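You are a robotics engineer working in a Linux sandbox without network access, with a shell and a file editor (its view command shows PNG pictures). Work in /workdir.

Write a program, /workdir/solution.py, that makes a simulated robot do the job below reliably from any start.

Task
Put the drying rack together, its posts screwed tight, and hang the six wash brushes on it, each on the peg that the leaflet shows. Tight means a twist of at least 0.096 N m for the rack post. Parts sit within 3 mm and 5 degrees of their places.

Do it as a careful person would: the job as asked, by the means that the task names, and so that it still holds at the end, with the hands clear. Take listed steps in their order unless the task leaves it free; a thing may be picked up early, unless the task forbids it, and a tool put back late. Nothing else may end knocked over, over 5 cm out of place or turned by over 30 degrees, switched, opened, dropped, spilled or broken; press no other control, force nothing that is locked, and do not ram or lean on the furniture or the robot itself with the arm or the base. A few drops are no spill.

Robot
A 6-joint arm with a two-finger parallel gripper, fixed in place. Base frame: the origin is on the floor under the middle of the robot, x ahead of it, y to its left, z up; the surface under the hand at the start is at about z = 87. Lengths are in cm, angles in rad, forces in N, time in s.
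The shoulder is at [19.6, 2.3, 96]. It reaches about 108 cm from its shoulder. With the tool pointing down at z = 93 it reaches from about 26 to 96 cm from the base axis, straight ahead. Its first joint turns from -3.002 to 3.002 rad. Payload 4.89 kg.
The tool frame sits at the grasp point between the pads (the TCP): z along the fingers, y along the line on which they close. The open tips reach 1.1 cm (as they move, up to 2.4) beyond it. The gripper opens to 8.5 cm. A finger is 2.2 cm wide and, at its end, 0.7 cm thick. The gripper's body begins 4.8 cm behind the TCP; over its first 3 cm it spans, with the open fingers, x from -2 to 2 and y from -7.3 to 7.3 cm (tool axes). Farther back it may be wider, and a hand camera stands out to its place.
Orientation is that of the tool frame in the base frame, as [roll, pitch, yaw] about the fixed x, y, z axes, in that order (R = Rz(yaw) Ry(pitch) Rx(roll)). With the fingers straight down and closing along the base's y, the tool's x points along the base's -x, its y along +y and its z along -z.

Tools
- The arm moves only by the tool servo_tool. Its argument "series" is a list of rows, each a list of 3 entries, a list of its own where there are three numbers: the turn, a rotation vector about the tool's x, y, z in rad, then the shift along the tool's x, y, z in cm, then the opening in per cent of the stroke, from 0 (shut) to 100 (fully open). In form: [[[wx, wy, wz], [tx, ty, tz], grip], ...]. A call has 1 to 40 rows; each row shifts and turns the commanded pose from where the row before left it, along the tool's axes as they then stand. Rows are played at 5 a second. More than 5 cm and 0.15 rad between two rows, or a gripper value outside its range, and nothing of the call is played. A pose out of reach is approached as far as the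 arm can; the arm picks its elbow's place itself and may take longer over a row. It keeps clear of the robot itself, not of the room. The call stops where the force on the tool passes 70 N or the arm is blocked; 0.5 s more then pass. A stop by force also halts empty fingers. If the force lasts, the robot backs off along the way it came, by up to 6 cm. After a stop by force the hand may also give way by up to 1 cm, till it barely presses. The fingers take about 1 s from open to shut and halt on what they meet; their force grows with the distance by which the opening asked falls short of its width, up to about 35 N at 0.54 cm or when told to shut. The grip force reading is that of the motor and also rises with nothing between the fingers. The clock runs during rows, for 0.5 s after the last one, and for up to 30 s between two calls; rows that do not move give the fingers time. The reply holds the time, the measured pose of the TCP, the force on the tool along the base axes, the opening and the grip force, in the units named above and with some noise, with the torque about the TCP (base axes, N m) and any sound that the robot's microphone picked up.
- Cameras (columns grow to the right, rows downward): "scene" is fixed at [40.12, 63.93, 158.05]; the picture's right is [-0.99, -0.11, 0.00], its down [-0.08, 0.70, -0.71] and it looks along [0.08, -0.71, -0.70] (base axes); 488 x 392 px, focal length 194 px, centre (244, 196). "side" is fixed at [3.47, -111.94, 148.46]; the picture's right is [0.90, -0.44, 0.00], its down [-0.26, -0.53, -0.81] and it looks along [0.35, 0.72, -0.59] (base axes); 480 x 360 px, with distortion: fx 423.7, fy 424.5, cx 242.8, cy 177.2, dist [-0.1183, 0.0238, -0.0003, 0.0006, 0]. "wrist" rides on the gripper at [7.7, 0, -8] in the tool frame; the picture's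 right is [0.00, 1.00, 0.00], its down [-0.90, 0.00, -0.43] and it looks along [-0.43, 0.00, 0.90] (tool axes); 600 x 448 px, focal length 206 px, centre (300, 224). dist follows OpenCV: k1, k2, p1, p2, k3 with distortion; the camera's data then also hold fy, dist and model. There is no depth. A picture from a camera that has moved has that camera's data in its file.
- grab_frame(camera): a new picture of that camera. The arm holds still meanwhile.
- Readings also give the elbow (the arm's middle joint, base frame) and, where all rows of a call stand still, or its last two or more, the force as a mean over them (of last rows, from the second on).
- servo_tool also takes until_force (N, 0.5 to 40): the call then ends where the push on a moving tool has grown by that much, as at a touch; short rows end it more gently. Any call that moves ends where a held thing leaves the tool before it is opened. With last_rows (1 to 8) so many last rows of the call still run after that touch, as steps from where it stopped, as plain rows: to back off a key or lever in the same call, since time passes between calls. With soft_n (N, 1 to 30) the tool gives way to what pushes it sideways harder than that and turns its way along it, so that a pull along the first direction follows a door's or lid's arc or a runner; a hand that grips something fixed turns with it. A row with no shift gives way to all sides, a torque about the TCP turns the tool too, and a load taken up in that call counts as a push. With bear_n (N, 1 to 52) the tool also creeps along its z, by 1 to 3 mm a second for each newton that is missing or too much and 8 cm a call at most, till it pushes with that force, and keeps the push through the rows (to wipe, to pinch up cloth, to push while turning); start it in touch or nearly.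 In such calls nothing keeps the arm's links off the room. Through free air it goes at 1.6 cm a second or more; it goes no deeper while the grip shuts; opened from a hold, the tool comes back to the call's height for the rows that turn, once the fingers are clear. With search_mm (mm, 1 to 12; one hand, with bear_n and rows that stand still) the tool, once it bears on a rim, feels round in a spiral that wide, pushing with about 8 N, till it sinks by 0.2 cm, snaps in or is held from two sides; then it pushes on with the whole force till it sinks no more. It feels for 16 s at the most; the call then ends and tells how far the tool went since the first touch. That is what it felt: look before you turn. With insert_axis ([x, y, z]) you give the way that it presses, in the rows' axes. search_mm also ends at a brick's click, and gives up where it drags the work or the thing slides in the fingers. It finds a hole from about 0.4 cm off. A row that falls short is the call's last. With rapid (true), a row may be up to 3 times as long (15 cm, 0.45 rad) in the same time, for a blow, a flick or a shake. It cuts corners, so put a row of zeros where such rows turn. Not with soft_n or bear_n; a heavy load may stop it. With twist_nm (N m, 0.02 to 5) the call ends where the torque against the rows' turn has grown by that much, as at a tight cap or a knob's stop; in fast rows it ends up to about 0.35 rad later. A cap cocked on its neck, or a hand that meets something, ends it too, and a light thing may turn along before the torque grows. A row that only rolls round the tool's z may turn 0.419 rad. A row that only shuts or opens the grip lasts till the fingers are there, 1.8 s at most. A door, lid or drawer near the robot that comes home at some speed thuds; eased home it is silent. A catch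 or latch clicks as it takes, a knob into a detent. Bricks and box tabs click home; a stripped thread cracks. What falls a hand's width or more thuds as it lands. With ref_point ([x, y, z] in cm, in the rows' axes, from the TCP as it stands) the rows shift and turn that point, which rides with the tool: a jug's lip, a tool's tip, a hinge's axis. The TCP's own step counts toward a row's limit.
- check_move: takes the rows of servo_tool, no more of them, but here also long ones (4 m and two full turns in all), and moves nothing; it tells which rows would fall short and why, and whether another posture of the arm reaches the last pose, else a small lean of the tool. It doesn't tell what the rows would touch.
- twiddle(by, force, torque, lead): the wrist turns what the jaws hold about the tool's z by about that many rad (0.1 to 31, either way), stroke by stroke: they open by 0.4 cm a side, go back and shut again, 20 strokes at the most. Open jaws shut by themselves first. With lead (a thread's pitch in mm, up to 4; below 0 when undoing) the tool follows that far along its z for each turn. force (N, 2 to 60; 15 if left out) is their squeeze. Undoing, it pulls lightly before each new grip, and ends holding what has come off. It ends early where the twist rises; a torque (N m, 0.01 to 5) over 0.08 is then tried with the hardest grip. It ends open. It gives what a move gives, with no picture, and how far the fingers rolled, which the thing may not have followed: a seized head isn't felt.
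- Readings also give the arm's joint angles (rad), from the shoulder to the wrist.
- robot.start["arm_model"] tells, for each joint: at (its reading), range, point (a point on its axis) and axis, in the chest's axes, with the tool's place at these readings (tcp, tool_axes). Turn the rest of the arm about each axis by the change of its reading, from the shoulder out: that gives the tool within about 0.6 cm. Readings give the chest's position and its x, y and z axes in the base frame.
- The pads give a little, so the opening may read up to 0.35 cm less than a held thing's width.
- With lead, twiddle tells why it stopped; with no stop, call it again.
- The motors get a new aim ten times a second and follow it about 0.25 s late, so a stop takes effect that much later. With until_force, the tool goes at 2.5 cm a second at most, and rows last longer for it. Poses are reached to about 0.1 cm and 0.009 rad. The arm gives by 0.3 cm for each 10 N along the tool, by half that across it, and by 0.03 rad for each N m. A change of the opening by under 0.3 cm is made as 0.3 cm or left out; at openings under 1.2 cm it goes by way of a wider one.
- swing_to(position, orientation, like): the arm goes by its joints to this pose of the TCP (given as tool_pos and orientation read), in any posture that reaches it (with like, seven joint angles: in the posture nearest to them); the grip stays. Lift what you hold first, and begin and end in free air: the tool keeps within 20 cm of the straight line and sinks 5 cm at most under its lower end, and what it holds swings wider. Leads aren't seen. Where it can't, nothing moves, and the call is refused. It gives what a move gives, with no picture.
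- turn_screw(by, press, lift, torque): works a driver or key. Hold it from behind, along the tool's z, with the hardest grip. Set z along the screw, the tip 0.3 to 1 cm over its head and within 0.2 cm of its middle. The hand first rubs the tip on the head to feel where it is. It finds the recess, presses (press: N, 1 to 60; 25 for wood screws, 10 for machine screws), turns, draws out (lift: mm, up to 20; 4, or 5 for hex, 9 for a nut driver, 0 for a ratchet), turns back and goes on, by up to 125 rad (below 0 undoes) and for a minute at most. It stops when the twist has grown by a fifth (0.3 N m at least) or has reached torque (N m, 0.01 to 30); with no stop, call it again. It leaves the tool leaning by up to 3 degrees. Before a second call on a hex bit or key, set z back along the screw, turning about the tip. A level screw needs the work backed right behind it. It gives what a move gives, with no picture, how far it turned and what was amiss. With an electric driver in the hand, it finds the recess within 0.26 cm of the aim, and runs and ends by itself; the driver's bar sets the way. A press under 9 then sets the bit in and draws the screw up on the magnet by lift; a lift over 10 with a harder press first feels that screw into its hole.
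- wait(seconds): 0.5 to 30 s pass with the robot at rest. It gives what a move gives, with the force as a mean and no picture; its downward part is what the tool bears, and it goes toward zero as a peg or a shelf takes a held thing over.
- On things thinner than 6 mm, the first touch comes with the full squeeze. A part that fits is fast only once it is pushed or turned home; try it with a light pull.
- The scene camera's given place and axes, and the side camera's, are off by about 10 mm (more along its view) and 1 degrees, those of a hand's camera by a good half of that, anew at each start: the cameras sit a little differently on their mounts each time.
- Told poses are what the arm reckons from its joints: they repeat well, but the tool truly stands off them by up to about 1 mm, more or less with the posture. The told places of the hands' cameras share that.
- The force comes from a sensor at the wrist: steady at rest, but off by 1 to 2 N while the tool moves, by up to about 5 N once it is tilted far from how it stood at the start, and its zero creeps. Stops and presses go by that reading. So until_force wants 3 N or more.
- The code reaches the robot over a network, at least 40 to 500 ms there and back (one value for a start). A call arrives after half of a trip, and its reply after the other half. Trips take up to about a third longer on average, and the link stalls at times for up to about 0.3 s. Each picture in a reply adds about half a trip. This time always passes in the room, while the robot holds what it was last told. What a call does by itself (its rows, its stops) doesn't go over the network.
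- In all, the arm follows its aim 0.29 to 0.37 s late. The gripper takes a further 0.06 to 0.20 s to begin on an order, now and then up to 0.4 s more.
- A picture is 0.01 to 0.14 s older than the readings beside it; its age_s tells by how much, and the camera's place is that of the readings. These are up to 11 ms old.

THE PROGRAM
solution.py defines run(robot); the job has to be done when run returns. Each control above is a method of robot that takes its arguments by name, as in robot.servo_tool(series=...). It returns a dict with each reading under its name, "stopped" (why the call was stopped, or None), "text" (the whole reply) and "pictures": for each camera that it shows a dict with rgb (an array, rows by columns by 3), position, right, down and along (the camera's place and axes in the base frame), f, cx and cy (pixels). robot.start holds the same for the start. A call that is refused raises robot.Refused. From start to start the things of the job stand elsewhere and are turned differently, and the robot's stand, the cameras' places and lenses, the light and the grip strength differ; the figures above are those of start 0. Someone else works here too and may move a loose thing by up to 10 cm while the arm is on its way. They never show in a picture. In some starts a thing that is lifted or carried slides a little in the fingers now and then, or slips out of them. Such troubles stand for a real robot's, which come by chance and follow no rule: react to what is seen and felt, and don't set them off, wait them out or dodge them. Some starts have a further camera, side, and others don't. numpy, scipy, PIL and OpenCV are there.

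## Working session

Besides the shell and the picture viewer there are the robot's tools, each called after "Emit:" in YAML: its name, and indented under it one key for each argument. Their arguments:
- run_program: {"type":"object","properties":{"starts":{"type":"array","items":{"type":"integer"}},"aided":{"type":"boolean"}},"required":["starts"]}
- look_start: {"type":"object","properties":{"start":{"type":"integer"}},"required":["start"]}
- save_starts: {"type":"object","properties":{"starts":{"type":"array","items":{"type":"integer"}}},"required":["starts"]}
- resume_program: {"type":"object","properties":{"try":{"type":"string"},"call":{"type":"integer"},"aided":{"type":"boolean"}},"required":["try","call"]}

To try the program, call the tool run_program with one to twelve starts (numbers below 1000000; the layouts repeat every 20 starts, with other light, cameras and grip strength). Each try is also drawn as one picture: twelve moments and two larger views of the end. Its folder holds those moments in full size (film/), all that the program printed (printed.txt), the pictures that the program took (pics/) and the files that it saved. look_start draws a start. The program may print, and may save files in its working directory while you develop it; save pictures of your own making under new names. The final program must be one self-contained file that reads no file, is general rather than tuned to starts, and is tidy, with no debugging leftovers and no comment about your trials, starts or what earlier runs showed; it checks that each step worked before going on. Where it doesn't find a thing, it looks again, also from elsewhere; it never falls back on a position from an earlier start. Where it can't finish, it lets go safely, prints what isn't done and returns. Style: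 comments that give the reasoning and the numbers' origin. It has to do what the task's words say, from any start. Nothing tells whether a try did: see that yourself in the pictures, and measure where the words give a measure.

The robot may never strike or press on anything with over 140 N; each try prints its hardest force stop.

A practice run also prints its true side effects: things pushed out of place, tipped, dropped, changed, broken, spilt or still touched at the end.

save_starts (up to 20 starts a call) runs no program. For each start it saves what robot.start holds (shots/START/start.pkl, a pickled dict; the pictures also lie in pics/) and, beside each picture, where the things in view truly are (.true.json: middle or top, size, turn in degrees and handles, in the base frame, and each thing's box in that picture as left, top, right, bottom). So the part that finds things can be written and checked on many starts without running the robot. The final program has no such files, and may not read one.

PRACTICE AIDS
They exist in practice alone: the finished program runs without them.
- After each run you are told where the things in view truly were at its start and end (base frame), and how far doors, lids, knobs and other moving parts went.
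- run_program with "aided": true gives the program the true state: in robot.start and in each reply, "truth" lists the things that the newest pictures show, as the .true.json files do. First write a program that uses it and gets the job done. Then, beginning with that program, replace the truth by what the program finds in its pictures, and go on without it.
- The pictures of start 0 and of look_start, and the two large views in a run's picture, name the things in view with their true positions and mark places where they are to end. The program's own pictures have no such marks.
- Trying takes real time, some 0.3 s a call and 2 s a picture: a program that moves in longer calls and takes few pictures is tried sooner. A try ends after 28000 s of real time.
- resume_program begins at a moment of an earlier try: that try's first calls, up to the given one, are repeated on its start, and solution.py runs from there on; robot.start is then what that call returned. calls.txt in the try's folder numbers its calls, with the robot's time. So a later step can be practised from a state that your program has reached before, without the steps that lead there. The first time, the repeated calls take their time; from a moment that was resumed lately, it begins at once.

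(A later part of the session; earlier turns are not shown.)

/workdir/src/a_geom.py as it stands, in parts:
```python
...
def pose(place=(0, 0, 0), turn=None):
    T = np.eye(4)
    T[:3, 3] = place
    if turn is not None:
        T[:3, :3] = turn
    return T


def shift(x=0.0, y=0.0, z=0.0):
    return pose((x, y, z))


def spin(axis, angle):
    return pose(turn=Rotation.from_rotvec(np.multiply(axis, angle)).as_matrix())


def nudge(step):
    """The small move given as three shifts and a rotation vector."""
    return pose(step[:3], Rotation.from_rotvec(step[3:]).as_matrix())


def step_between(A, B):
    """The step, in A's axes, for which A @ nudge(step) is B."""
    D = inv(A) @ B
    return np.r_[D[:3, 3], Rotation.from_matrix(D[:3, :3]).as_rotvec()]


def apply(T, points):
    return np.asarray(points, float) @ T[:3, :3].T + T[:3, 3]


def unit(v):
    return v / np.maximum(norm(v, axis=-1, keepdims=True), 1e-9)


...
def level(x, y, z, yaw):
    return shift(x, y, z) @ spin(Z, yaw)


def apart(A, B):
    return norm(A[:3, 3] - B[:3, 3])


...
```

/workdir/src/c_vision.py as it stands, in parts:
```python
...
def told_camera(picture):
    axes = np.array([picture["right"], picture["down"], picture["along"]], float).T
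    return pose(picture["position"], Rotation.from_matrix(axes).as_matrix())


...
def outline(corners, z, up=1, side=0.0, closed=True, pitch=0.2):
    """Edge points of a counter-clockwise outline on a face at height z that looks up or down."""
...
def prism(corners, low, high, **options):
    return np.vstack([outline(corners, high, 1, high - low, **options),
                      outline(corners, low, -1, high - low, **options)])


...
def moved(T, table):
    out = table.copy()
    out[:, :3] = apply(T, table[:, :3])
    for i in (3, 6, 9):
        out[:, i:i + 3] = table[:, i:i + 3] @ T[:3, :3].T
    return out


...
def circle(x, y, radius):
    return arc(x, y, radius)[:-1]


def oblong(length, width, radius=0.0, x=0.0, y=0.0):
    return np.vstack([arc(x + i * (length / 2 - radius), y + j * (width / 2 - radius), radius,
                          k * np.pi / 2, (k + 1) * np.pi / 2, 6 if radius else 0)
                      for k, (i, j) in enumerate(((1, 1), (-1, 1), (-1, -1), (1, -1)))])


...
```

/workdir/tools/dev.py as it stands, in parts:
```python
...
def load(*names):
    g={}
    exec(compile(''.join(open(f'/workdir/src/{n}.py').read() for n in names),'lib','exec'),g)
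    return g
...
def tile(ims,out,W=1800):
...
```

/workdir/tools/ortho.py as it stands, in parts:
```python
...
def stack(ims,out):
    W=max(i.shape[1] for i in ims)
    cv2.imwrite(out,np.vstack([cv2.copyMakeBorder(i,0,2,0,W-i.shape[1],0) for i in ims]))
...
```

View /workdir/my/d.png

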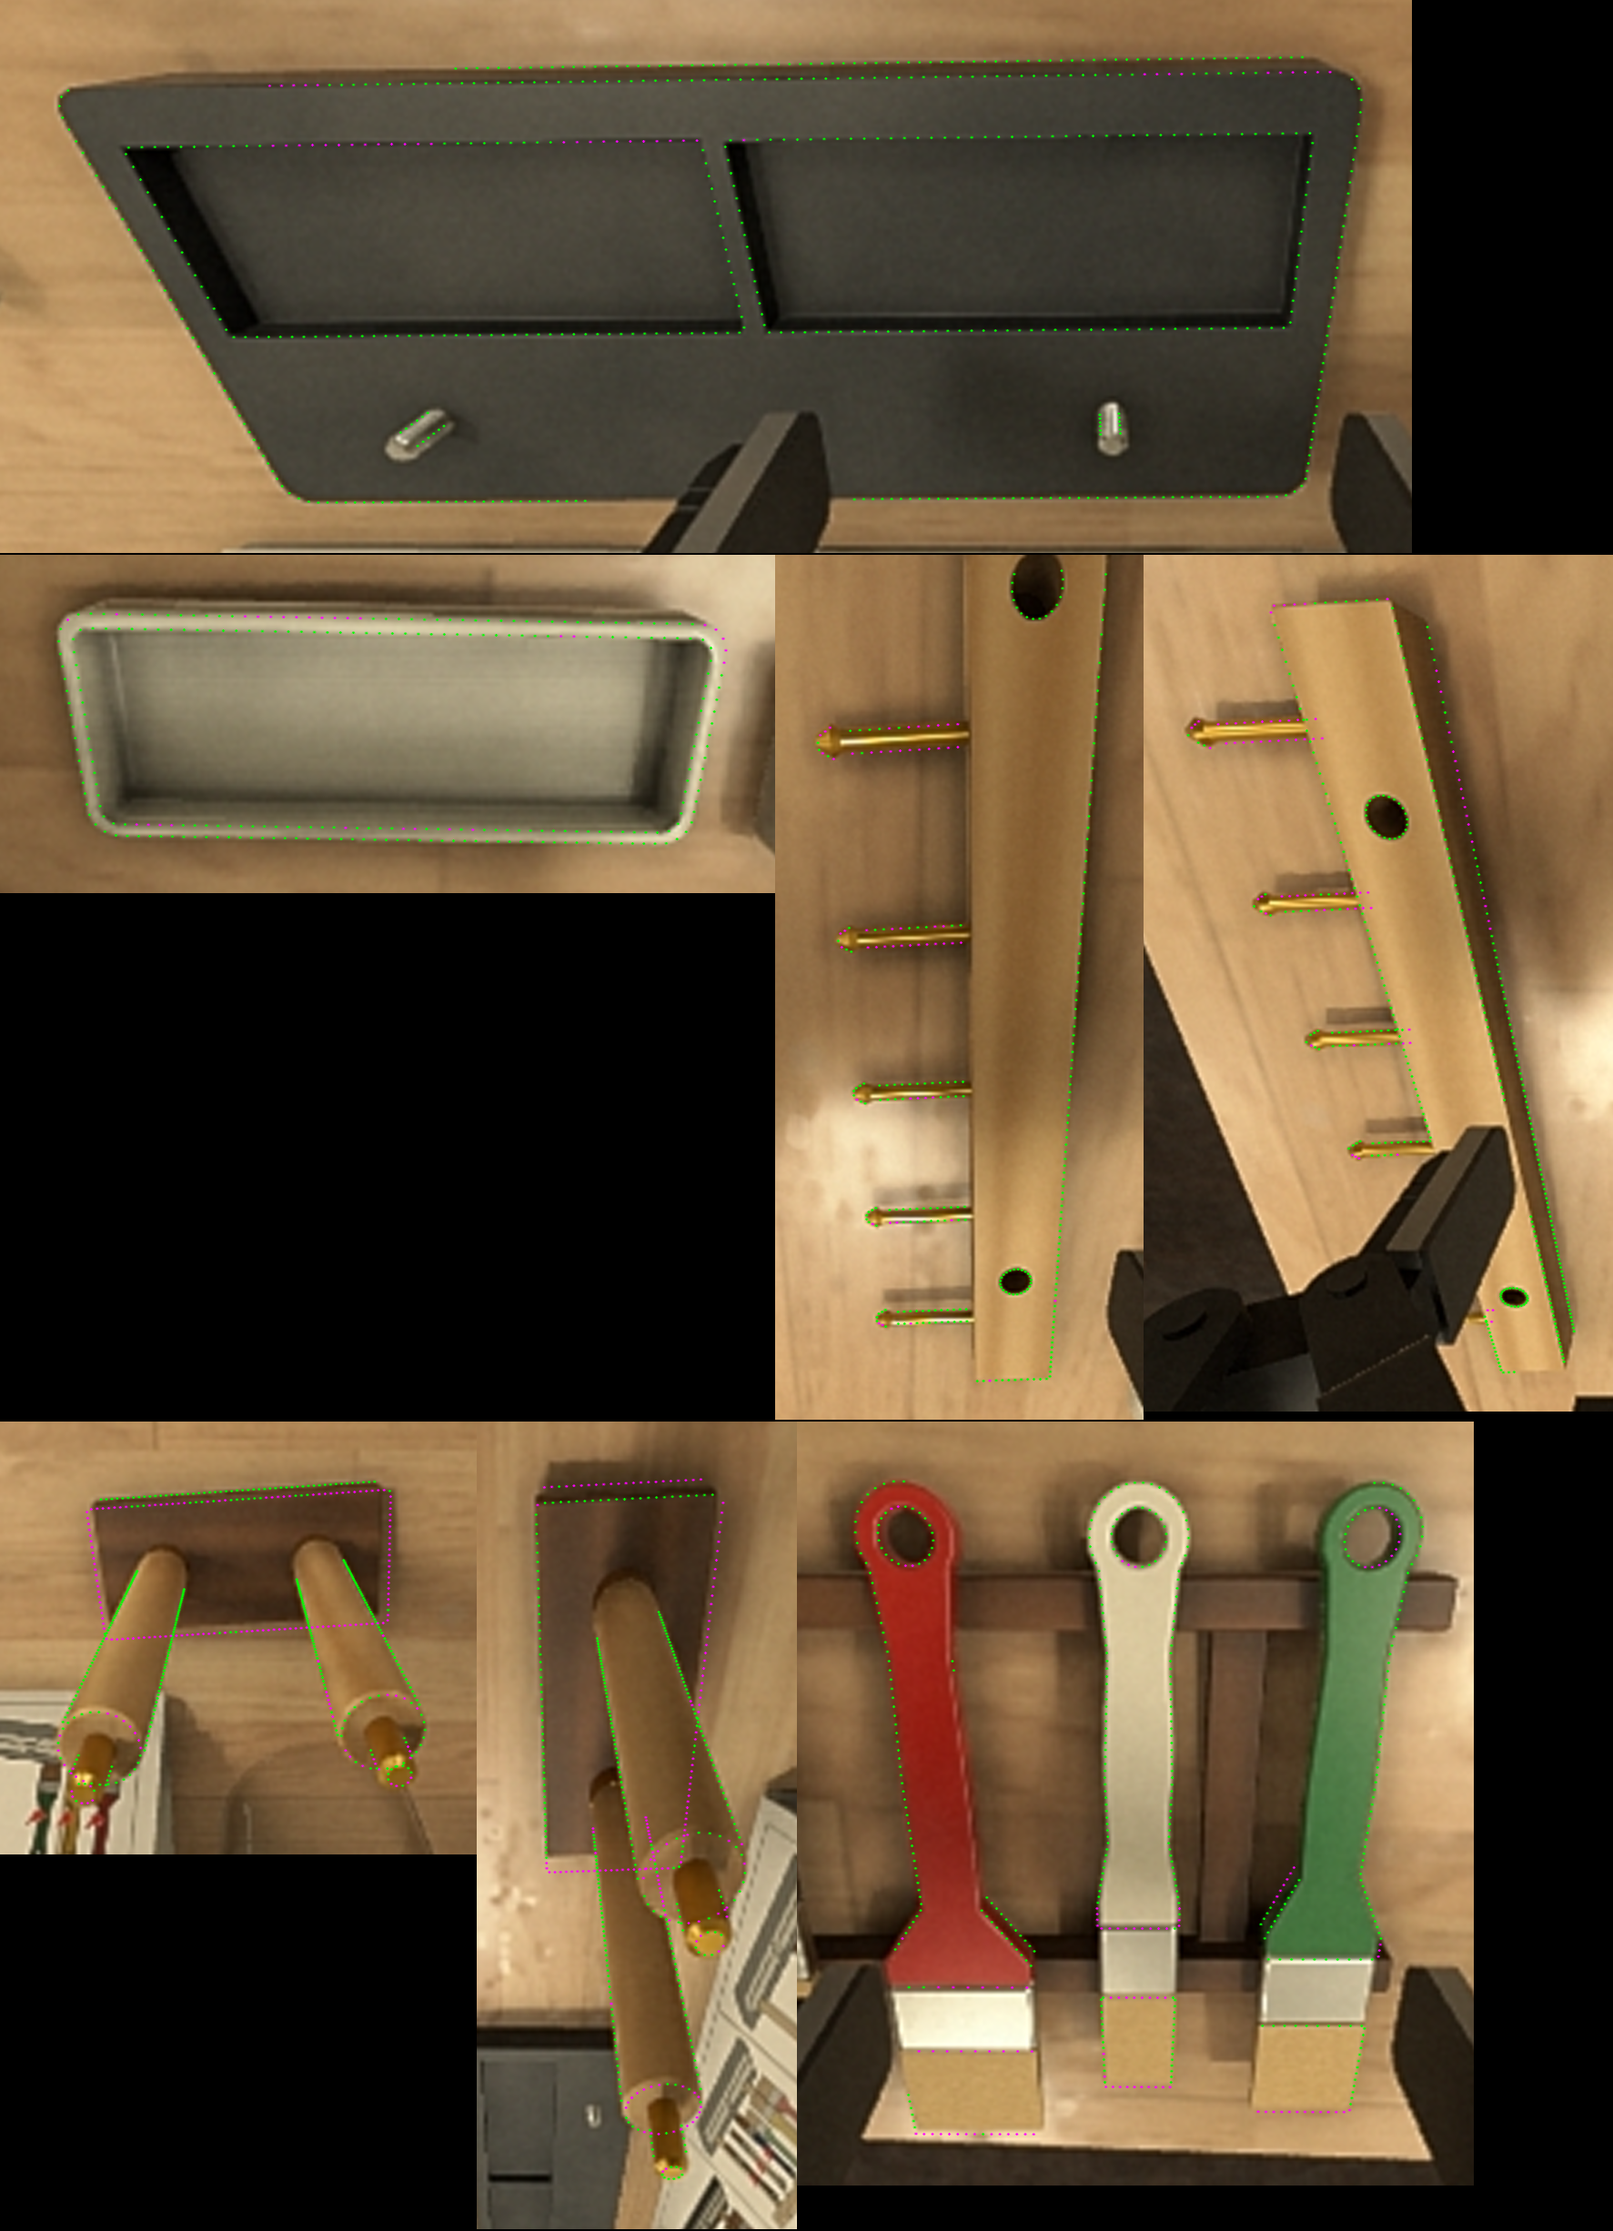

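```bash
cd /workdir; cat > tools/t3.py <<'E'
from dev import *
L=load('a_geom','c_vision'); globals().update(L)
S=[s for s in pickle.load(open('runs/004_start0/shots.pkl','rb')) if s['tag']=='side']
ims=[]
for s in S[1:]:
    c=s['pic']; C=told_camera(c); K=np.array([[c['f'],0,c['cx']],[0,c['fy'],c['cy']],[0,0,1]])
    H=pose(s['p'],s['R'])
    a,b=np.meshgrid(np.arange(-10,15,1/24),np.arange(-24,4,1/24))
    P=apply(inv(C)@H,np.stack([a,0*a,b],-1).reshape(-1,3))
    uv=cv2.projectPoints(P,np.zeros(3),np.zeros(3),K,np.array(c['dist'],float))[0].reshape(*a.shape,2).astype(np.float32)
    im=cv2.remap(c['rgb'][:,:,::-1],uv[...,0],uv[...,1],cv2.INTER_CUBIC); im=(255*(im/255.)**.6).astype(np.uint8)
    for i in range(-10,15,2):
        for j in range(-24,4,2): cv2.circle(im,((i+10)*24,(j+24)*24),3 if i==0 and j==0 else 1,(255,255,0),-1)
    cv2.circle(im,(int(17.7*24),16*24),4,(0,0,255),-1)
    ims.append(im); print(apply(inv(H),C[:3,3]))
tile(ims,'my/d.png')
E
python3 tools/t3.py
```

```text
[ 30.193 -30.287 -54.472]
[-18.549 -35.478 -48.51 ]
[-35.293  19.049 -48.431]
```

View /workdir/my/d.png

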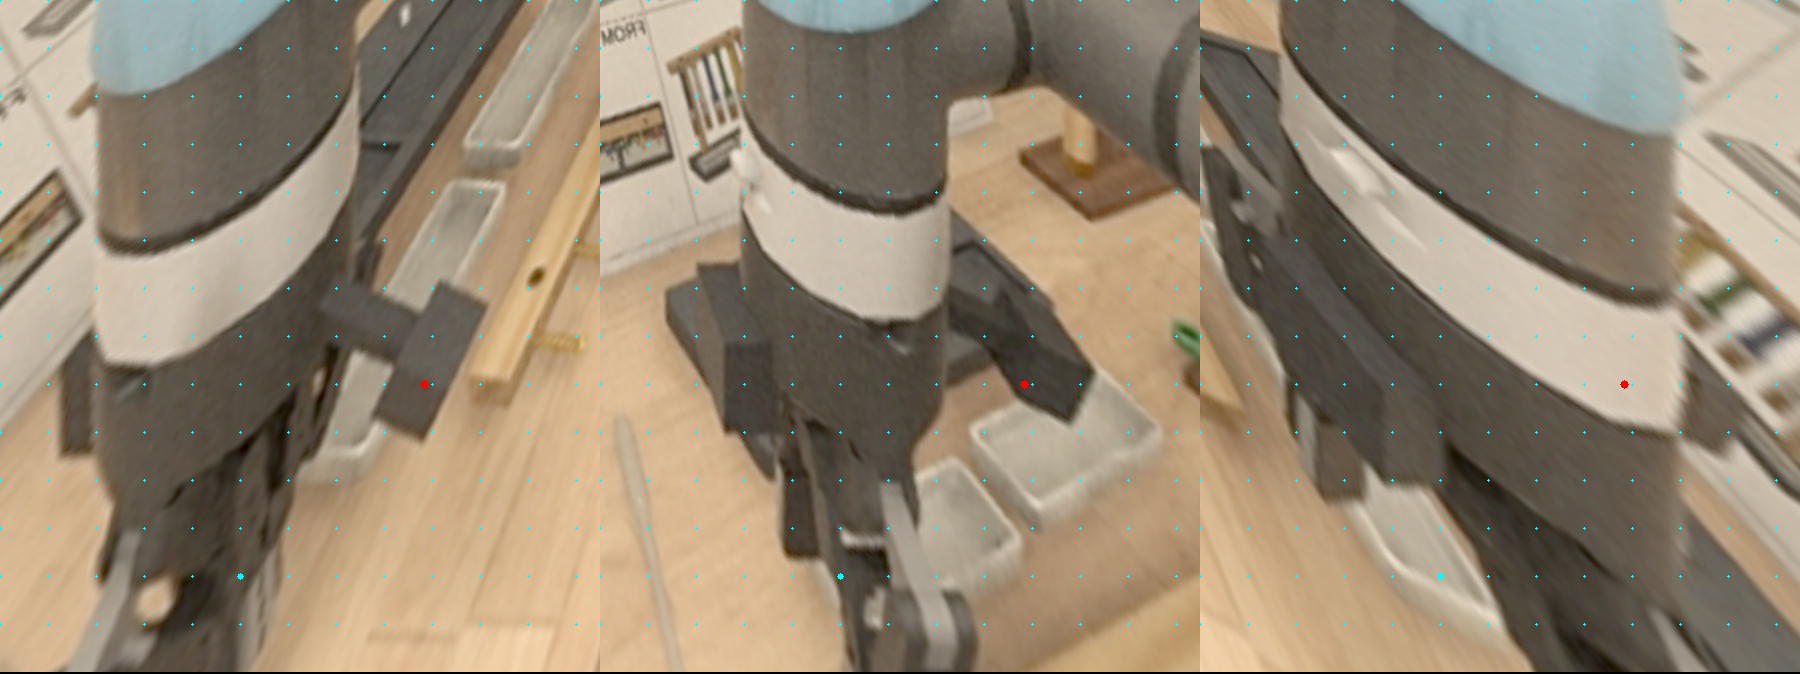

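```bash
cd /workdir; cat > src/b_arm.py <<'E'


# ---------------------------------------------------------------------------------------------
# The arm: kinematics, and moves given as poses in the base frame.
# ---------------------------------------------------------------------------------------------
class Trouble(Exception):
    """A step did not go as it should; the message says what was seen or felt."""


class Chain:
    """The six joints, in the posture that the arm starts in: elbow up, wrist not flipped."""

    def __init__(self, start):
        model = start["arm_model"]
        point = np.array(model["point"], float) + start["chest position"]
        axis = np.array(model["axis"], float)
        across = axis[1]

        def in_plane(v):
            return norm(v - across * (v @ across))

        wrist = point[5] + axis[5] * ((point[6] - point[5]) @ axis[5])
        self.foot = point[0]
        self.upper, self.fore = in_plane(point[3] - point[1]), in_plane(point[4] - point[3])
        self.shoulder_side = (point[1] - point[0]) @ across
        self.elbow_side = (point[3] - point[0]) @ across
        self.wrist_side = (wrist - point[0]) @ across
        self.wrist_link = in_plane(wrist - point[4])
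        self.hand = norm(np.array(model["tcp"]) + start["chest position"] - wrist)
        self.low, self.high = np.array(model["range"], float)[[0, 1, 3, 4, 5, 6]].T

    def joints(self, T):
        """The joint angles for a pose of the TCP, or None where the arm is too short."""
        z = T[:3, 2]
        wrist = T[:3, 3] - self.hand * z - self.foot
        radius = np.hypot(wrist[0], wrist[1])
        if radius < self.wrist_side + 1:
            return None
        q1 = np.arctan2(wrist[1], wrist[0]) - np.arcsin(self.wrist_side / radius)
        out, across = self._plane(q1)
        q5 = np.arccos(np.clip(-z @ across, -1, 1))
        link = unit(np.cross(z, across))
        ahead, up = (wrist - self.wrist_link * link) @ out, (wrist - self.wrist_link * link)[2]
        bend = (ahead ** 2 + up ** 2 - self.upper ** 2 - self.fore ** 2) / (2 * self.upper * self.fore)
        if abs(bend) > 1:
            return None
        q3 = np.arccos(bend)
        q2 = np.arctan2(ahead, up) - np.arctan2(self.fore * np.sin(q3), self.upper + self.fore * bend)
        q4 = q2 + q3 - np.arctan2(-link[2], link @ out)
        q6 = np.arctan2(np.cross(-link, T[:3, 0]) @ z, -link @ T[:3, 0])
        return np.array([q1, q2, q3, q4, q5, q6])

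    def spare(self, q):
        """How far the joint nearest to its limit is from it."""
        return -1.0 if q is None else min((q - self.low).min(), (self.high - q).min())

    def turn(self, q):
        """The tool's axes at these joint angles."""
        out, across = self._plane(q[0])
        pitch = q[1] + q[2] - q[3]
        link = np.cos(pitch) * out - np.sin(pitch) * Z
        z = np.sin(q[4]) * np.cross(across, link) - np.cos(q[4]) * across
        x = -np.cos(q[5]) * link - np.sin(q[5]) * np.cross(z, link)
        return np.c_[x, np.cross(z, x), z]

    def spheres(self, T, q):
        """Rows of x, y, z and radius that cover the forearm and the wrist."""
        out, across = self._plane(q[0])
        wrist = T[:3, 3] - self.hand * T[:3, 2]
        middle = wrist - self.wrist_link * unit(np.cross(T[:3, 2], across))
        fore_end = middle - (self.wrist_side - self.elbow_side) * across
        elbow = self.foot + self.upper * (np.sin(q[1]) * out + np.cos(q[1]) * Z) + self.elbow_side * across
        links = ((wrist, middle, 3), (middle, fore_end, 4), (fore_end, elbow, 9))
        centres = np.vstack([np.linspace(a, b, count) for a, b, count in links])
        return np.c_[centres, np.full(len(centres), 5.8)]

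    @staticmethod
    def _plane(q1):
        return np.array([np.cos(q1), np.sin(q1), 0]), np.array([-np.sin(q1), np.cos(q1), 0])


STROKE = 8.5  # cm between the open fingers


class Arm:
    """Keeps the readings and the commanded pose, from which the rows of each call go on."""

    def __init__(self, robot):
        self.robot = robot
        self.chain = Chain(robot.start)
        self.read(robot.start)
        self.aim = self.T.copy()
        self.opening = 100.0 if self.width > STROKE - 0.3 or robot.start["finger_force"] < 5 else 0.0

    def read(self, reply):
        self.reply = reply
        self.T = pose(reply["tool_pos"], Rotation.from_euler("xyz", reply["orientation"]).as_matrix())
        self.force = np.array(reply["contact_force"], float)
        self.width = float(reply["grip_width"])
        self.stopped = reply.get("stopped")
        return reply

    def adopt(self, reply):
        """Take the readings of a call that moved the commanded pose by itself."""
        self.read(reply)
        self.aim = self.T.copy()
        return reply

    def play(self, poses, settle=1, **options):
        """Go through these poses, one a row. True unless the call was stopped."""
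        rows = []
        for T in list(poses) + [poses[-1] if len(poses) else self.aim] * settle:
            step = step_between(self.aim, T)
            rows.append([step[3:].tolist(), step[:3].tolist(), self.opening])
            self.aim = T
        for first in range(0, len(rows), 40):
            self.read(self.robot.servo_tool(series=rows[first:first + 40], **options))
            if self.stopped or "bear_n" in options or "soft_n" in options:
                self.aim = self.T.copy()
            if self.stopped:
                return False
        # The arm stands within half a step (0.05 cm, 0.0045 rad) of its aim. Any more, in free
        # air, means that the aim is not where it is thought to be.
        if norm(self.force) < 4.0:
            gap = self.T[:3, 3] - self.aim[:3, 3]
            turn = step_between(self.aim, self.T)[3:]
            self.aim = pose(self.aim[:3, 3] + gap - np.clip(gap, -0.06, 0.06), self.aim[:3, :3])
            self.aim = self.aim @ nudge(np.r_[0, 0, 0, turn - np.clip(turn, -0.006, 0.006)])
        return True

    def way(self, start, goal, stride=3.0, swing=0.12):
        """Poses along the straight line, turning the way round that the last joint allows."""
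        a, b = self.chain.joints(start), self.chain.joints(goal)
        step = step_between(start, goal)
        if norm(step[3:]) < 0.3 or a is None or b is None:
            def turn(s):
                return (start @ nudge(step * s))[:3, :3]
        else:
            def turn(s):
                return self.chain.turn(a + (b - a) * s)
        fine = Rotation.from_matrix([turn(s) for s in np.linspace(0, 1, 13)])
        angle = 12 * (fine[:-1].inv() * fine[1:]).magnitude().max()
        count = int(np.ceil(max(apart(start, goal) / stride, angle / swing, 1)))
        return [pose(start[:3, 3] + (goal[:3, 3] - start[:3, 3]) * s, turn(s))
                for s in np.arange(1, count) / count] + [goal]

    def route(self, goals, **pace):
        poses = [self.aim]
        for goal in goals:
            poses += self.way(poses[-1], goal, **pace)
        return poses[1:]

    def go(self, *goals, **pace):
        """A move through free air."""
        if not self.play(self.route(goals, **pace)):
            raise Trouble("the arm was stopped on its way: %s" % self.stopped)
        if apart(self.T, goals[-1]) > 0.6:
            raise Trouble("the arm fell %.1f cm short of a pose" % apart(self.T, goals[-1]))

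    def feel(self, goal, force, stride=0.3):
        """A slow move that ends at a touch. True if it touched."""
        return not self.play(self.route([goal], stride=stride, swing=0.03), until_force=force)

    def fingers(self, width):
        self.opening = float(np.clip(100 * width / STROKE, 0, 100))
        self.play([], settle=2)
        return self.width
E
cat > src/d_parts.py <<'E'


# ---------------------------------------------------------------------------------------------
# The parts. Sizes were measured in close pictures of them, in cm.
# ---------------------------------------------------------------------------------------------
# Base: origin under its middle, x to the right as seen from the front, y toward the studs.
BASE_TOP, STUD_TOP = 1.95, 3.2
STUDS = ((-7.6, 2.4), (7.6, 2.4))
RECESSES = ((-5.8, -1.7), (5.8, -1.7))
RECESS_FLOOR = 1.15
BASE_RIM = prism(oblong(24.4, 9.8, 0.62), 0, BASE_TOP, pitch=0.3)
RECESS_RIMS = [outline(oblong(11.16, 4.14, 0, x, y)[::-1], BASE_TOP, side=0.8, pitch=0.3) for x, y in RECESSES]
STUD_RODS = [rod((x, y, BASE_TOP + 0.1), (x, y, STUD_TOP - 0.2), 0.22, pitch=0.1) for x, y in STUDS]

# Dish: origin under its middle, x along it.
DISH_TOP, DISH_WIDTH = 1.66, 4.0
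DISH = np.vstack([outline(oblong(10.96, 3.96, 0.5), DISH_TOP, side=1.4),
                  outline(oblong(10.5, 3.5, 0.28)[::-1], DISH_TOP, side=1.4)])

# Post: origin in the middle of its foot, z up to the brass pin.
POST_SHOULDER, POST_TOP, POST_WIDTH = 16.9, 18.8, 2.0
POST = np.vstack([rod((0, 0, 0.2), (0, 0, POST_SHOULDER - 0.2), 0.99),
                  outline(circle(0, 0, 0.95), POST_SHOULDER, side=3, pitch=0.15),
                  outline(circle(0, 0, 0.97), 0, -1, side=3, pitch=0.15),
                  rod((0, 0, POST_SHOULDER + 0.2), (0, 0, POST_TOP - 0.4), 0.38, pitch=0.1),
                  outline(circle(0, 0, 0.24), POST_TOP, side=1, pitch=0.1)])

# Holder: a slab with two pins, on which the posts stand at first.
HOLDER_TOP = 1.2
HOLDER_PINS = (-3.2, 3.2)
HOLDER = prism(oblong(12.0, 5.6), 0, HOLDER_TOP)

# Rail: origin under the middle of the bar, x along it, the pegs pointing to -y.
RAIL_TOP, RAIL_WIDTH, PEG_HEIGHT, PEG_LENGTH = 1.6, 2.4, 0.8, 3.1
PEGS = [(k - 2.5) * 3.79 for k in range(6)]
PEG = np.vstack([rod((0, 0, 0.3), (0, 0, 2.5), 0.19), rod((0, 0, 2.75), (0, 0, 3.07), 0.29, 0.12, pitch=0.1),
                 outline(circle(0, 0, 0.29), 2.73, side=0.5, pitch=0.12)])
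RAIL_BAR = prism(oblong(23.0, RAIL_WIDTH), 0, RAIL_TOP)
RAIL_HOLES = np.vstack([outline(circle(x, 0, 0.46), RAIL_TOP, pitch=0.1) for x, _ in STUDS])
RAIL_PEGS = [moved(shift(x, -RAIL_WIDTH / 2, PEG_HEIGHT) @ spin(X, np.pi / 2), PEG) for x in PEGS]
RAIL = np.vstack([RAIL_BAR, RAIL_HOLES] + RAIL_PEGS)

# Brush: origin in the middle of its eye, x from the bristles to the eye, z through the flat side.
BRUSH_HALF, EYE_RADIUS, HANDLE_WIDTH = 0.31, 0.48, 1.37
BRUSH_SIZES = {"red": (3.4, 15.1), "yellow": (3.0, 14.7), "green": (2.6, 14.3),
               "blue": (2.2, 13.9), "white": (1.8, 13.5), "black": (1.4, 13.1)}


def handle_outline(colour):
    width, length = BRUSH_SIZES[colour]
    ferrule = 5.52 - length
    half = np.array([(ferrule, width / 2), (ferrule + 0.55, width / 2), (ferrule + 2.05, 0.63),
                     (-4.5, 0.685), (-2.05, 0.59), (-0.52, 0.72)])
    return np.vstack([half * (1, -1), arc(0, 0, 0.89, -2.2, 2.2)[1:-1], half[::-1]])


def brush_edges(colour):
    width, length = BRUSH_SIZES[colour]
    end, half = 0.94 - length, width / 2
    bristles = [(end + 2.7, half - 0.04), (end, half - 0.09), (end, 0.09 - half), (end + 2.7, 0.04 - half)]
    return np.vstack([prism(handle_outline(colour), -BRUSH_HALF, BRUSH_HALF, closed=False, pitch=0.15),
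                      outline(circle(0, 0, EYE_RADIUS), BRUSH_HALF, pitch=0.08),
                      outline(bristles, 0.26, side=0.5, closed=False)]
                     + [outline([(end + x, -half), (end + x, half)], BRUSH_HALF, closed=False) for x in (2.73, 4.59)])
E
cat > src/x_exp.py <<'E'

import pickle
np.set_printoptions(precision=3,suppress=True,linewidth=200)
SHOTS=[]
def say(a,tag=''):
    r=a.reply
    print(tag,'t',r['time'],'p',a.T[:3,3],'F',a.force,'M',r['ft_torque'],'w',a.width,r['finger_force'],a.stopped or '',[ (k,v) for k,v in r.items() if k not in ('stopped','text','pictures','truth','time','tool_pos','orientation','contact_force','ft_torque','grip_width','finger_force','joint angles','elbow','chest position','chest axes',"joints allow a turn about the tool's z of")])
def shot(a,tag,cam='wrist'):
    d=a.robot.grab_frame(camera=cam)
    SHOTS.append(dict(tag=tag,p=a.T[:3,3].copy(),R=a.T[:3,:3].copy(),pic=d['pictures'][cam],truth=d.get('truth'),gw=a.width))
    pickle.dump(SHOTS,open('shots.pkl','wb'))
    return d
def truth(d,*names):
    for t in d.get('truth') or []:
        if any(n in t['name'] for n in names): print('   truth',t['name'],t.get('centre'),t.get('yaw'),t.get('tilt'),t.get('foot_top_z'))
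def up(T,dz): return shift(0,0,dz)@T
E
cat > build.sh <<'E'
#!/bin/bash
cd /workdir; (for n in "$@"; do cat src/$n.py; done) > solution.py; python3 -c "import ast;ast.parse(open('solution.py').read())"
E
chmod +x build.sh
cat > src/y1.py <<'E'
def run(robot):
    a=Arm(robot)
    q=a.chain.joints(a.T); print(q,robot.start['joint angles'],a.chain.turn(q)-a.T[:3,:3],vars(a.chain))
    B=level(46.425,-61.922,87.03,np.radians(-89.15))
    # base by the divider
    G=B@shift(0,-1.3,RECESS_FLOOR+0.12+2.39)@spin(Z,-np.pi/2)@DOWN
    print(a.chain.joints(G),a.chain.joints(G@spin(Z,np.pi)))
    a.fingers(2.5)
    a.go(up(G,22)); a.go(up(G,2)); say(a,'over'); shot(a,'over')
    a.feel(up(G,-.6),3,0.15); say(a,'floor')
    a.go(up(a.aim,0.12)); G=a.aim.copy()
    a.fingers(0); say(a,'shut')
    a.go(up(G,3.5),stride=0.7); a.play([],settle=3); say(a,'lifted'); truth(shot(a,'lift'),'base'); shot(a,'s','side')
    G2=shift(-6,0,3.5)@G
    a.go(G2,stride=1.5); a.go(G2@spin(Z,1.5),G2@spin(Z,np.pi),swing=0.08); say(a,'turned'); truth(shot(a,'lift'),'base')
    hold=inv(G)@B
    B2=B@spin(Z,np.pi); G3=B2@inv(hold)
    a.go(up(G3,3.5),stride=1.5); a.go(up(G3,1)); a.feel(up(G3,-.5),6,.15); say(a,'down'); a.fingers(2.5); a.go(up(G3,8)); truth(shot(a,'put'),'base')
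E
./build.sh a_geom b_arm c_vision d_parts x_exp y1
```

```text
(no output)
```

Emit:
run_program:
  starts: [0]
  aided: true

```text
start 0: the program ran to its end; ended at 38 s after 21 calls; force stops 0; side effects: none; picture: runs/005_start0/film.png
truly, at the start (base frame, cm): drying rack base middle [46.4, -61.9, 88.6], turned -89.0 degrees; drip dish middle [36.7, -56.6, 87.8], turned -89.0 degrees; drip dish middle [36.4, -69.5, 87.8], turned -88.0 degrees; peg rail middle [27.7, -60.9, 87.8], turned -86.0 degrees; red wash brush middle [30.3, -35.8, 88.5], turned -87.0 degrees; yellow wash brush middle [29.9, -23.5, 88.5], turned -87.0 degrees; green wash brush middle [31.1, -44.0, 88.5], turned -87.0 degrees; blue wash brush middle [30.5, -27.6, 88.5], turned -87.0 degrees; white wash brush middle [31.3, -39.8, 88.5], turned -87.0 degrees; black wash brush middle [31.1, -31.6, 88.5], turned -87.0 degrees; rack post middle [47.8, -29.8, 97.6], turned -86.0 degrees; rack post middle [48.2, -36.2, 97.6], turned -86.0 degrees; brush rest middle [31.4, -33.7, 87.6], turned -87.0 degrees; post holder middle [48.0, -33.0, 88.1], turned -86.0 degrees; lid middle [62.0, -29.0, 103.7], turned -180.0 degrees
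truly, at the end (base frame, cm): drying rack base middle [46.4, -61.9, 88.6], turned 91.0 degrees; drip dish middle [36.7, -56.6, 87.8], turned -89.0 degrees; drip dish middle [36.4, -69.5, 87.8], turned -88.0 degrees; peg rail middle [27.7, -60.9, 87.8], turned -86.0 degrees; red wash brush middle [30.3, -35.8, 88.5], turned -87.0 degrees; yellow wash brush middle [29.9, -23.5, 88.5], turned -87.0 degrees; green wash brush middle [31.1, -44.0, 88.5], turned -87.0 degrees; blue wash brush middle [30.5, -27.6, 88.5], turned -87.0 degrees; white wash brush middle [31.3, -39.8, 88.5], turned -87.0 degrees; black wash brush middle [31.1, -31.6, 88.5], turned -87.0 degrees; rack post middle [47.8, -29.8, 97.6], turned -86.0 degrees; rack post middle [48.2, -36.2, 97.6], turned -86.0 degrees; drying rack leaflet middle [64.0, -57.5, 100.3], turned -90.0 degrees; dropper middle [40.0, -83.0, 87.7], turned -160.0 degrees; art cupboard drawer middle [42.7, -55.0, 73.9], slid to 0.0 (shut 0.0, open 44.5); post holder middle [48.0, -33.0, 88.1], turned -86.0 degrees
truly, parts that move: art cupboard drawer slides from 0 (shut) to 445 (open) mm: 0 at the start, 0 to 0 on the way, 0 at the end
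[-1.4   -0.243  1.608  1.365  1.571 -1.401] [-1.4, -0.243, 0.0, 1.609, 1.367, 1.571, -1.4] [[ 0.  0. -0.]
 [ 0.  0.  0.]
 [ 0.  0.  0.]] {'foot': array([ 6.  ,  0.02, 95.99]), 'upper': np.float64(42.49727187617483), 'fore': np.float64(39.20042937246362), 'shoulder_side': np.float64(13.801645000000002), 'elbow_side': np.float64(0.7006870000000001), 'wrist_side': np.float64(13.399659000000002), 'wrist_link': np.float64(9.997468375196908), 'hand': np.float64(24.20200018713055), 'low': array([-2.967, -1.658,  0.035, -1.152, -2.967, -3.054]), 'high': array([2.967, 1.955, 2.862, 4.765, 2.967, 3.054])}
[-1.191  0.652  1.308  1.96   1.571 -1.206] [-1.191  0.652  1.308  1.96   1.571  1.935]
over t 7.5 p [ 45.17 -61.97  92.65] F [ 0.3 -0.1  0.5] M [0.0, 0.05, 0.02] w 2.55 0.0  []
floor t 11.6 p [ 45.2  -61.98  90.68] F [ 0.2 -0.1  0.7] M [0.01, 0.01, 0.01] w 2.55 0.1 stopped in row 17: the force on the tool changed by as much as was asked; the commanded pose now lies on the row's line, as far along as the tool got [('stopped in row 17', "the force on the tool changed by as much as was asked; the commanded pose now lies on the row's line, as far along as the tool got")]
shut t 14.4 p [ 45.19 -61.93  90.78] F [ 0.1  2.1 -0.3] M [0.05, 0.01, -0.02] w 0.49 33.1  [('mean force', [0.15, 1.2, -0.22])]
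lifted t 17.7 p [ 45.18 -62.    94.26] F [ -0.1   0.2 -11. ] M [-0.02, 0.14, -0.01] w 0.49 33.4  [('mean force', [-0.16, 0.09, -10.92])]
   truth drying rack base [46.4, -62.0, 92.1] -89.0 0 [90.4, 93.7]
turned t 29.2 p [ 39.24 -61.98  94.23] F [ 0.3  0.1 -9.5] M [-0.01, -0.11, 0.01] w 0.49 32.9  [('mean force', [0.28, 0.0, -9.57])]
   truth drying rack base [38.0, -62.0, 92.0] 91.0 1 [90.3, 93.7]
down t 35.0 p [ 47.64 -61.89  90.83] F [ 0.4  0.2 -8.2] M [-0.08, 0.0, 0.01] w 0.49 33.0 stopped in row 10: the force on the tool changed by as much as was asked; the commanded pose now lies on the row's line, as far along as the tool got [('stopped in row 10', "the force on the tool changed by as much as was asked; the commanded pose now lies on the row's line, as far along as the tool got")]
   truth drying rack base [46.4, -61.9, 88.6] 91.0 0 [87.0, 90.2]
```

```bash
cd /workdir; sed -i 's/RECESS_FLOOR = 1.15/RECESS_FLOOR = 1.25/' src/d_parts.py; sed -i "s/for k,v in r.items() if k not in (/for k,v in r.items() if not k.startswith('stopped') and k not in (/; s/a.stopped or '',/(a.stopped or '')[:200].replace('; the commanded pose now lies on the row\\\\'s line, as far along as the tool got',''),/" src/x_exp.py; cat > src/y2.py <<'E'
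def run(robot):
    a=Arm(robot)
    B=level(46.425,-61.922,87.03,np.radians(-89.15))
    a.fingers(5.6)
    for k,D in enumerate((level(36.751,-56.646,87.03,np.radians(-88.69)),level(36.403,-69.514,87.03,np.radians(-88.0)))):
        hold=shift(0,0,0.85+2.25)@DOWN
        G=D@hold
        a.go(up(G,12)); a.go(up(G,3)); shot(a,'over dish')
        a.feel(G,4); a.fingers(3.7); say(a,'dish grip')
        a.go(up(G,3.5)); a.play([],settle=3); say(a,'lifted'); shot(a,'dish held')
        P=B@shift(*RECESSES[k],RECESS_FLOOR)@hold
        a.go(up(P,2)); a.go(up(P,1.1)); shot(a,'dish over')
        a.feel(up(P,-.3),4,.1); say(a,'dish down'); print('   gap',a.T[2,3]-P[2,3])
        a.fingers(5.6); a.go(up(P,5)); truth(shot(a,'dish put'),'dish','base')
    a.fingers(4.5)
    Pp=level(48.206,-36.197,88.23,0)
    hold=shift(0,0,POST_SHOULDER-1.2)@spin(Z,np.pi)@DOWN
    G=Pp@hold
    a.go(up(a.aim,16)); a.go(up(G,7)); shot(a,'over post'); a.feel(G,4); shot(a,'at post'); a.fingers(0); say(a,'post grip'); shot(a,'post gripped')
    a.go(up(G,3.5),stride=.5); a.play([],settle=3); say(a,'lifted'); truth(shot(a,'post held'),'post')
    S=level(*apply(B,(*STUDS[1],BASE_TOP)),0)@hold
    a.go(up(S,2.8)); a.go(up(S,1.7)); truth(shot(a,'post over'),'post')
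    a.feel(up(S,-.1),4,.1); say(a,'post down'); print('   gap',a.T[2,3]-S[2,3]); truth(shot(a,'post on'),'post')
    a.play([],settle=4,bear_n=8); say(a,'bear'); print('   gap',a.T[2,3]-S[2,3])
    for i in range(6):
        r=a.adopt(robot.twiddle(by=6.28,force=25,torque=0.13,lead=1.0)); print(r['text']); print('   gap',a.T[2,3]-S[2,3]); truth(shot(a,'twiddled'),'post','base')
E
./build.sh a_geom b_arm c_vision d_parts x_exp y2
```

```text
(no output)
```

Emit:
run_program:
  starts: [0]
  aided: true

```text
start 0: the program ran to its end; ended at 216 s after 60 calls; force stops 0; side effects: none; picture: runs/006_start0/film.png
truly, at the start (base frame, cm): drying rack base middle [46.4, -61.9, 88.6], turned -89.0 degrees; drip dish middle [36.7, -56.6, 87.8], turned -89.0 degrees; drip dish middle [36.4, -69.5, 87.8], turned -88.0 degrees; peg rail middle [27.7, -60.9, 87.8], turned -86.0 degrees; red wash brush middle [30.3, -35.8, 88.5], turned -87.0 degrees; yellow wash brush middle [29.9, -23.5, 88.5], turned -87.0 degrees; green wash brush middle [31.1, -44.0, 88.5], turned -87.0 degrees; blue wash brush middle [30.5, -27.6, 88.5], turned -87.0 degrees; white wash brush middle [31.3, -39.8, 88.5], turned -87.0 degrees; black wash brush middle [31.1, -31.6, 88.5], turned -87.0 degrees; rack post middle [47.8, -29.8, 97.6], turned -86.0 degrees; rack post middle [48.2, -36.2, 97.6], turned -86.0 degrees; brush rest middle [31.4, -33.7, 87.6], turned -87.0 degrees; post holder middle [48.0, -33.0, 88.1], turned -86.0 degrees; lid middle [62.0, -29.0, 103.7], turned -180.0 degrees
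truly, at the end (base frame, cm): drying rack base middle [46.4, -61.9, 88.6], turned -89.0 degrees; drip dish middle [44.7, -56.1, 89.1], turned -89.0 degrees; drip dish middle [44.8, -67.7, 89.1], turned -89.0 degrees; peg rail middle [27.7, -60.9, 87.8], turned -86.0 degrees; red wash brush middle [30.3, -35.8, 88.5], turned -87.0 degrees; yellow wash brush middle [29.9, -23.5, 88.5], turned -87.0 degrees; green wash brush middle [31.1, -44.0, 88.5], turned -87.0 degrees; blue wash brush middle [30.5, -27.6, 88.5], turned -87.0 degrees; white wash brush middle [31.3, -39.8, 88.5], turned -87.0 degrees; black wash brush middle [31.1, -31.6, 88.5], turned -87.0 degrees; rack post middle [47.8, -29.8, 97.6], turned -86.0 degrees; rack post middle [49.0, -69.5, 98.4], turned 57.0 degrees; drying rack leaflet middle [64.0, -57.5, 100.3], turned -90.0 degrees; dropper middle [40.0, -83.0, 87.7], turned -160.0 degrees; art cupboard drawer middle [42.7, -55.0, 73.9], slid to 0.0 (shut 0.0, open 44.5); post holder middle [48.0, -33.0, 88.1], turned -86.0 degrees
truly, parts that move: art cupboard drawer slides from 0 (shut) to 445 (open) mm: 0 at the start, 0 to 0 on the way, 0 at the end
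  truth drying rack base [46.4, -61.9, 88.6] -89.0 0 [87.0, 90.2]
   truth rack post [47.8, -29.8, 97.6] -86.0 0 [88.2, 107.0]
   truth rack post [49.0, -69.5, 98.6] -86.0 0 [89.2, 108.0]
   truth post holder [48.0, -33.0, 88.1] -86.0 0 [87.0, 89.3]
time: 177.9
tool_pos: [49.01, -69.49, 105.37]
orientation: [3.14, -0.012, 0.011]
contact_force: [0.4, -0.4, 0.2]
mean force: [0.23, -0.29, 0.25]
ft_torque: [0.05, 0.05, 0.0]
grip_width: 2.96
finger_force: 0.0
joint angles: [-1.185, 0.836, 0.0, 0.607, 1.45, 1.56, 1.948]
elbow: [18.5, -28.9, 124.5]
chest position: [-0.0, 0.02, 95.99]
chest axes: [[1.0, 0.0, 0.0], [0.0, 1.0, 0.0], [0.0, 0.0, 1.0]]
fingers rolled: 6.283
strokes: 3
   gap 0.6899999999999977
   truth drying rack base [46.4, -61.9, 88.6] -89.0 0 [87.0, 90.2]
   truth rack post [47.8, -29.8, 97.6] -86.0 0 [88.2, 107.0]
   truth rack post [49.0, -69.5, 98.5] -85.0 0 [89.1, 107.9]
   truth post holder [48.0, -33.0, 88.1] -86.0 0 [87.0, 89.3]
time: 203.4
tool_pos: [48.97, -69.5, 105.32]
orientation: [3.136, -0.012, 0.438]
contact_force: [0.5, -0.5, -0.2]
mean force: [0.42, -0.37, -0.11]
ft_torque: [0.06, 0.06, 0.0]
grip_width: 2.96
finger_force: 0.0
joint angles: [-1.185, 0.836, 0.0, 0.606, 1.447, 1.559, 1.518]
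elbow: [18.51, -29.01, 124.5]
chest position: [-0.0, 0.02, 95.99]
chest axes: [[1.0, 0.0, 0.0], [0.0, 1.0, 0.0], [0.0, 0.0, 1.0]]
fingers rolled: 2.862
strokes: 3
stopped: the twist at the wrist rose to the torque asked for
   gap 0.6399999999999864
   truth drying rack base [46.4, -61.9, 88.6] -89.0 0 [87.0, 90.2]
   truth rack post [47.8, -29.8, 97.6] -86.0 0 [88.2, 107.0]
   truth rack post [49.0, -69.5, 98.4] 62.0 0 [89.0, 107.8]
   truth post holder [48.0, -33.0, 88.1] -86.0 0 [87.0, 89.3]
time: 215.8
tool_pos: [48.98, -69.51, 105.33]
orientation: [3.138, -0.012, 0.379]
contact_force: [0.2, -0.5, 0.3]
mean force: [0.22, -0.45, 0.2]
ft_torque: [0.07, 0.03, 0.01]
grip_width: 2.96
finger_force: 0.1
joint angles: [-1.185, 0.84, 0.0, 0.6, 1.443, 1.559, 1.578]
elbow: [18.5, -29.02, 124.39]
chest position: [-0.0, 0.02, 95.99]
chest axes: [[1.0, 0.0, 0.0], [0.0, 1.0, 0.0], [0.0, 0.0, 1.0]]
fingers rolled: 0.0
strokes: 2
stopped: the twist at the wrist rose to the torque asked for
   gap 0.6499999999999915
   truth drying rack base [46.4, -61.9, 88.6] -89.0 0 [87.0, 90.2]
   truth rack post [47.8, -29.8, 97.6] -86.0 0 [88.2, 107.0]
   truth rack post [49.0, -69.5, 98.4] 57.0 0 [89.0, 107.8]
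   truth post holder [48.0, -33.0, 88.1] -86.0 0 [87.0, 89.3]
```

```bash
cd /workdir; grep -v -E "^(chest|elbow|joint|orient)" runs/006*/printed.txt | head -90; cat runs/006*/calls.txt | tail -22 | cut -c1-120
```

```text
dish grip t 11.6 p [ 36.79 -56.7   90.15] F [0.3 0.  0.7] M [-0.04, 0.05, 0.02] w 4.0 20.1  [('mean force', [0.21, -0.09, 0.76])]
lifted t 14.2 p [ 36.77 -56.68  93.64] F [-0.1  0.2 -1.2] M [-0.04, 0.0, -0.02] w 4.0 20.4  [('mean force', [-0.13, 0.17, -1.22])]
dish down t 20.3 p [ 44.66 -56.15  91.46] F [-0.3  0.1  0.2] M [-0.03, -0.03, 0.01] w 4.0 20.1 stopped in row 14: the force on the tool changed by as much as was asked []
   gap 0.0799999999999983
   truth drying rack base [46.4, -61.9, 88.6] -89.0 0 [87.0, 90.2]
   truth drip dish [44.7, -56.1, 89.1] -89.0 0 [88.3, 90.0]
   truth drip dish [36.4, -69.5, 87.8] -88.0 0 [87.0, 88.7]
dish grip t 31.3 p [ 36.43 -69.53  90.16] F [ 0.  -0.2  0.7] M [0.07, 0.02, 0.01] w 4.0 19.9  [('mean force', [0.1, -0.32, 0.49])]
lifted t 33.9 p [ 36.46 -69.56  93.62] F [ 0.   0.  -0.8] M [0.01, 0.01, -0.01] w 4.0 20.1  [('mean force', [0.11, 0.0, -0.63])]
dish down t 40.1 p [ 44.85 -67.78  91.47] F [0.2 0.  0.6] M [-0.01, 0.01, 0.01] w 4.0 19.7 stopped in row 14: the force on the tool changed by as much as was asked []
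   gap 0.09000000000000341
   truth drying rack base [46.4, -61.9, 88.6] -89.0 0 [87.0, 90.2]
   truth drip dish [44.7, -56.1, 89.1] -89.0 0 [88.3, 90.0]
   truth drip dish [44.8, -67.7, 89.1] -89.0 0 [88.3, 90.0]
post grip t 58.1 p [ 48.3  -36.23 104.15] F [ 0.1 -0.1  0.4] M [-0.02, 0.02, 0.01] w 2.0 34.5  [('mean force', [0.06, -0.07, 0.26])]
lifted t 61.8 p [ 48.28 -36.25 107.42] F [-0.2 -0.1 -1.5] M [0.0, -0.03, -0.01] w 2.0 34.6  [('mean force', [0.06, -0.05, -1.31])]
   truth rack post [47.8, -29.8, 97.6] -86.0 0 [88.2, 107.0]
   truth rack post [48.2, -36.2, 100.9] -86.0 0 [91.5, 110.3]
   truth post holder [48.0, -33.0, 88.1] -86.0 0 [87.0, 89.3]
   truth rack post [47.8, -29.8, 97.6] -86.0 0 [88.2, 107.0]
   truth rack post [48.8, -69.4, 99.8] -86.0 0 [90.4, 109.2]
   truth post holder [48.0, -33.0, 88.1] -86.0 0 [87.0, 89.3]
post down t 68.2 p [ 48.9  -69.44 106.12] F [ 0.8 -0.7  0.7] M [0.02, 0.08, 0.01] w 2.0 34.9 stopped in row 6: the force on the tool changed by as much as was asked []
   gap 1.4399999999999977
   truth rack post [47.8, -29.8, 97.6] -86.0 0 [88.2, 107.0]
   truth rack post [48.8, -69.4, 99.6] -86.0 0 [90.2, 109.0]
   truth post holder [48.0, -33.0, 88.1] -86.0 0 [87.0, 89.3]
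bear t 69.8 p [ 48.94 -69.41 106.12] F [-0.2 -0.5  7.6] M [0.12, 0.17, 0.02] w 2.0 34.6  [('mean force', [0.05, -0.23, 5.78])]
   gap 1.4399999999999977
time: 90.4
tool_pos: [48.99, -69.52, 105.57]
contact_force: [-0.1, 0.7, 0.5]
mean force: [0.37, 0.62, 0.43]
ft_torque: [-0.1, -0.01, 0.0]
grip_width: 2.96
finger_force: 0.0
fingers rolled: 6.283
strokes: 3
   gap 0.8899999999999864
   truth drying rack base [46.4, -61.9, 88.6] -89.0 0 [87.0, 90.2]
   truth rack post [47.8, -29.8, 97.6] -86.0 0 [88.2, 107.0]
   truth rack post [49.0, -69.5, 98.8] -88.0 0 [89.4, 108.2]
   truth post holder [48.0, -33.0, 88.1] -86.0 0 [87.0, 89.3]
time: 119.7
tool_pos: [49.03, -69.49, 105.47]
contact_force: [-0.2, -0.2, 0.2]
mean force: [-0.13, -0.06, 0.19]
ft_torque: [0.02, -0.03, 0.01]
grip_width: 2.96
finger_force: 0.0
fingers rolled: 6.283
strokes: 3
   gap 0.789999999999992
   truth drying rack base [46.4, -61.9, 88.6] -89.0 0 [87.0, 90.2]
   truth rack post [47.8, -29.8, 97.6] -86.0 0 [88.2, 107.0]
   truth rack post [49.0, -69.5, 98.7] -88.0 0 [89.3, 108.1]
   truth post holder [48.0, -33.0, 88.1] -86.0 0 [87.0, 89.3]
time: 148.7
tool_pos: [49.07, -69.47, 105.47]
contact_force: [-0.2, -0.2, -0.2]
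mean force: [-0.14, -0.17, -0.16]
ft_torque: [0.01, -0.02, -0.01]
grip_width: 3.07
finger_force: 0.1
fingers rolled: 6.283
strokes: 3
   gap 0.789999999999992
   truth drying rack base [46.4, -61.9, 88.6] -89.0 0 [87.0, 90.2]
   truth rack post [47.8, -29.8, 97.6] -86.0 0 [88.2, 107.0]
   truth rack post [49.0, -69.5, 98.6] -86.0 0 [89.2, 108.0]
   truth post holder [48.0, -33.0, 88.1] -86.0 0 [87.0, 89.3]
time: 177.9
tool_pos: [49.01, -69.49, 105.37]
contact_force: [0.4, -0.4, 0.2]
mean force: [0.23, -0.29, 0.25]
ft_torque: [0.05, 0.05, 0.0]
grip_width: 2.96
finger_force: 0.0
fingers rolled: 6.283
strokes: 3
   gap 0.6899999999999977
   truth drying rack base [46.4, -61.9, 88.6] -89.0 0 [87.0, 90.2]
   truth rack post [47.8, -29.8, 97.6] -86.0 0 [88.2, 107.0]
   truth rack post [49.0, -69.5, 98.5] -85.0 0 [89.1, 107.9]
   truth post holder [48.0, -33.0, 88.1] -86.0 0 [87.0, 89.3]
time: 203.4
tool_pos: [48.97, -69.5, 105.32]
contact_force: [0.5, -0.5, -0.2]
mean force: [0.42, -0.37, -0.11]
ft_torque: [0.06, 0.06, 0.0]
39 58.1 s grab_frame
40 60.5 s servo_tool
41 61.8 s servo_tool
42 61.9 s grab_frame
43 65.2 s servo_tool
44 66.3 s servo_tool
45 66.4 s grab_frame
46 68.2 s servo_tool
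47 68.2 s grab_frame
48 69.8 s servo_tool
49 90.4 s twiddle
50 90.5 s grab_frame
51 119.7 s twiddle
52 119.8 s grab_frame
53 148.7 s twiddle
54 148.8 s grab_frame
55 177.9 s twiddle
56 177.9 s grab_frame
57 203.4 s twiddle
58 203.4 s grab_frame
59 215.8 s twiddle
60 215.9 s grab_frame
```

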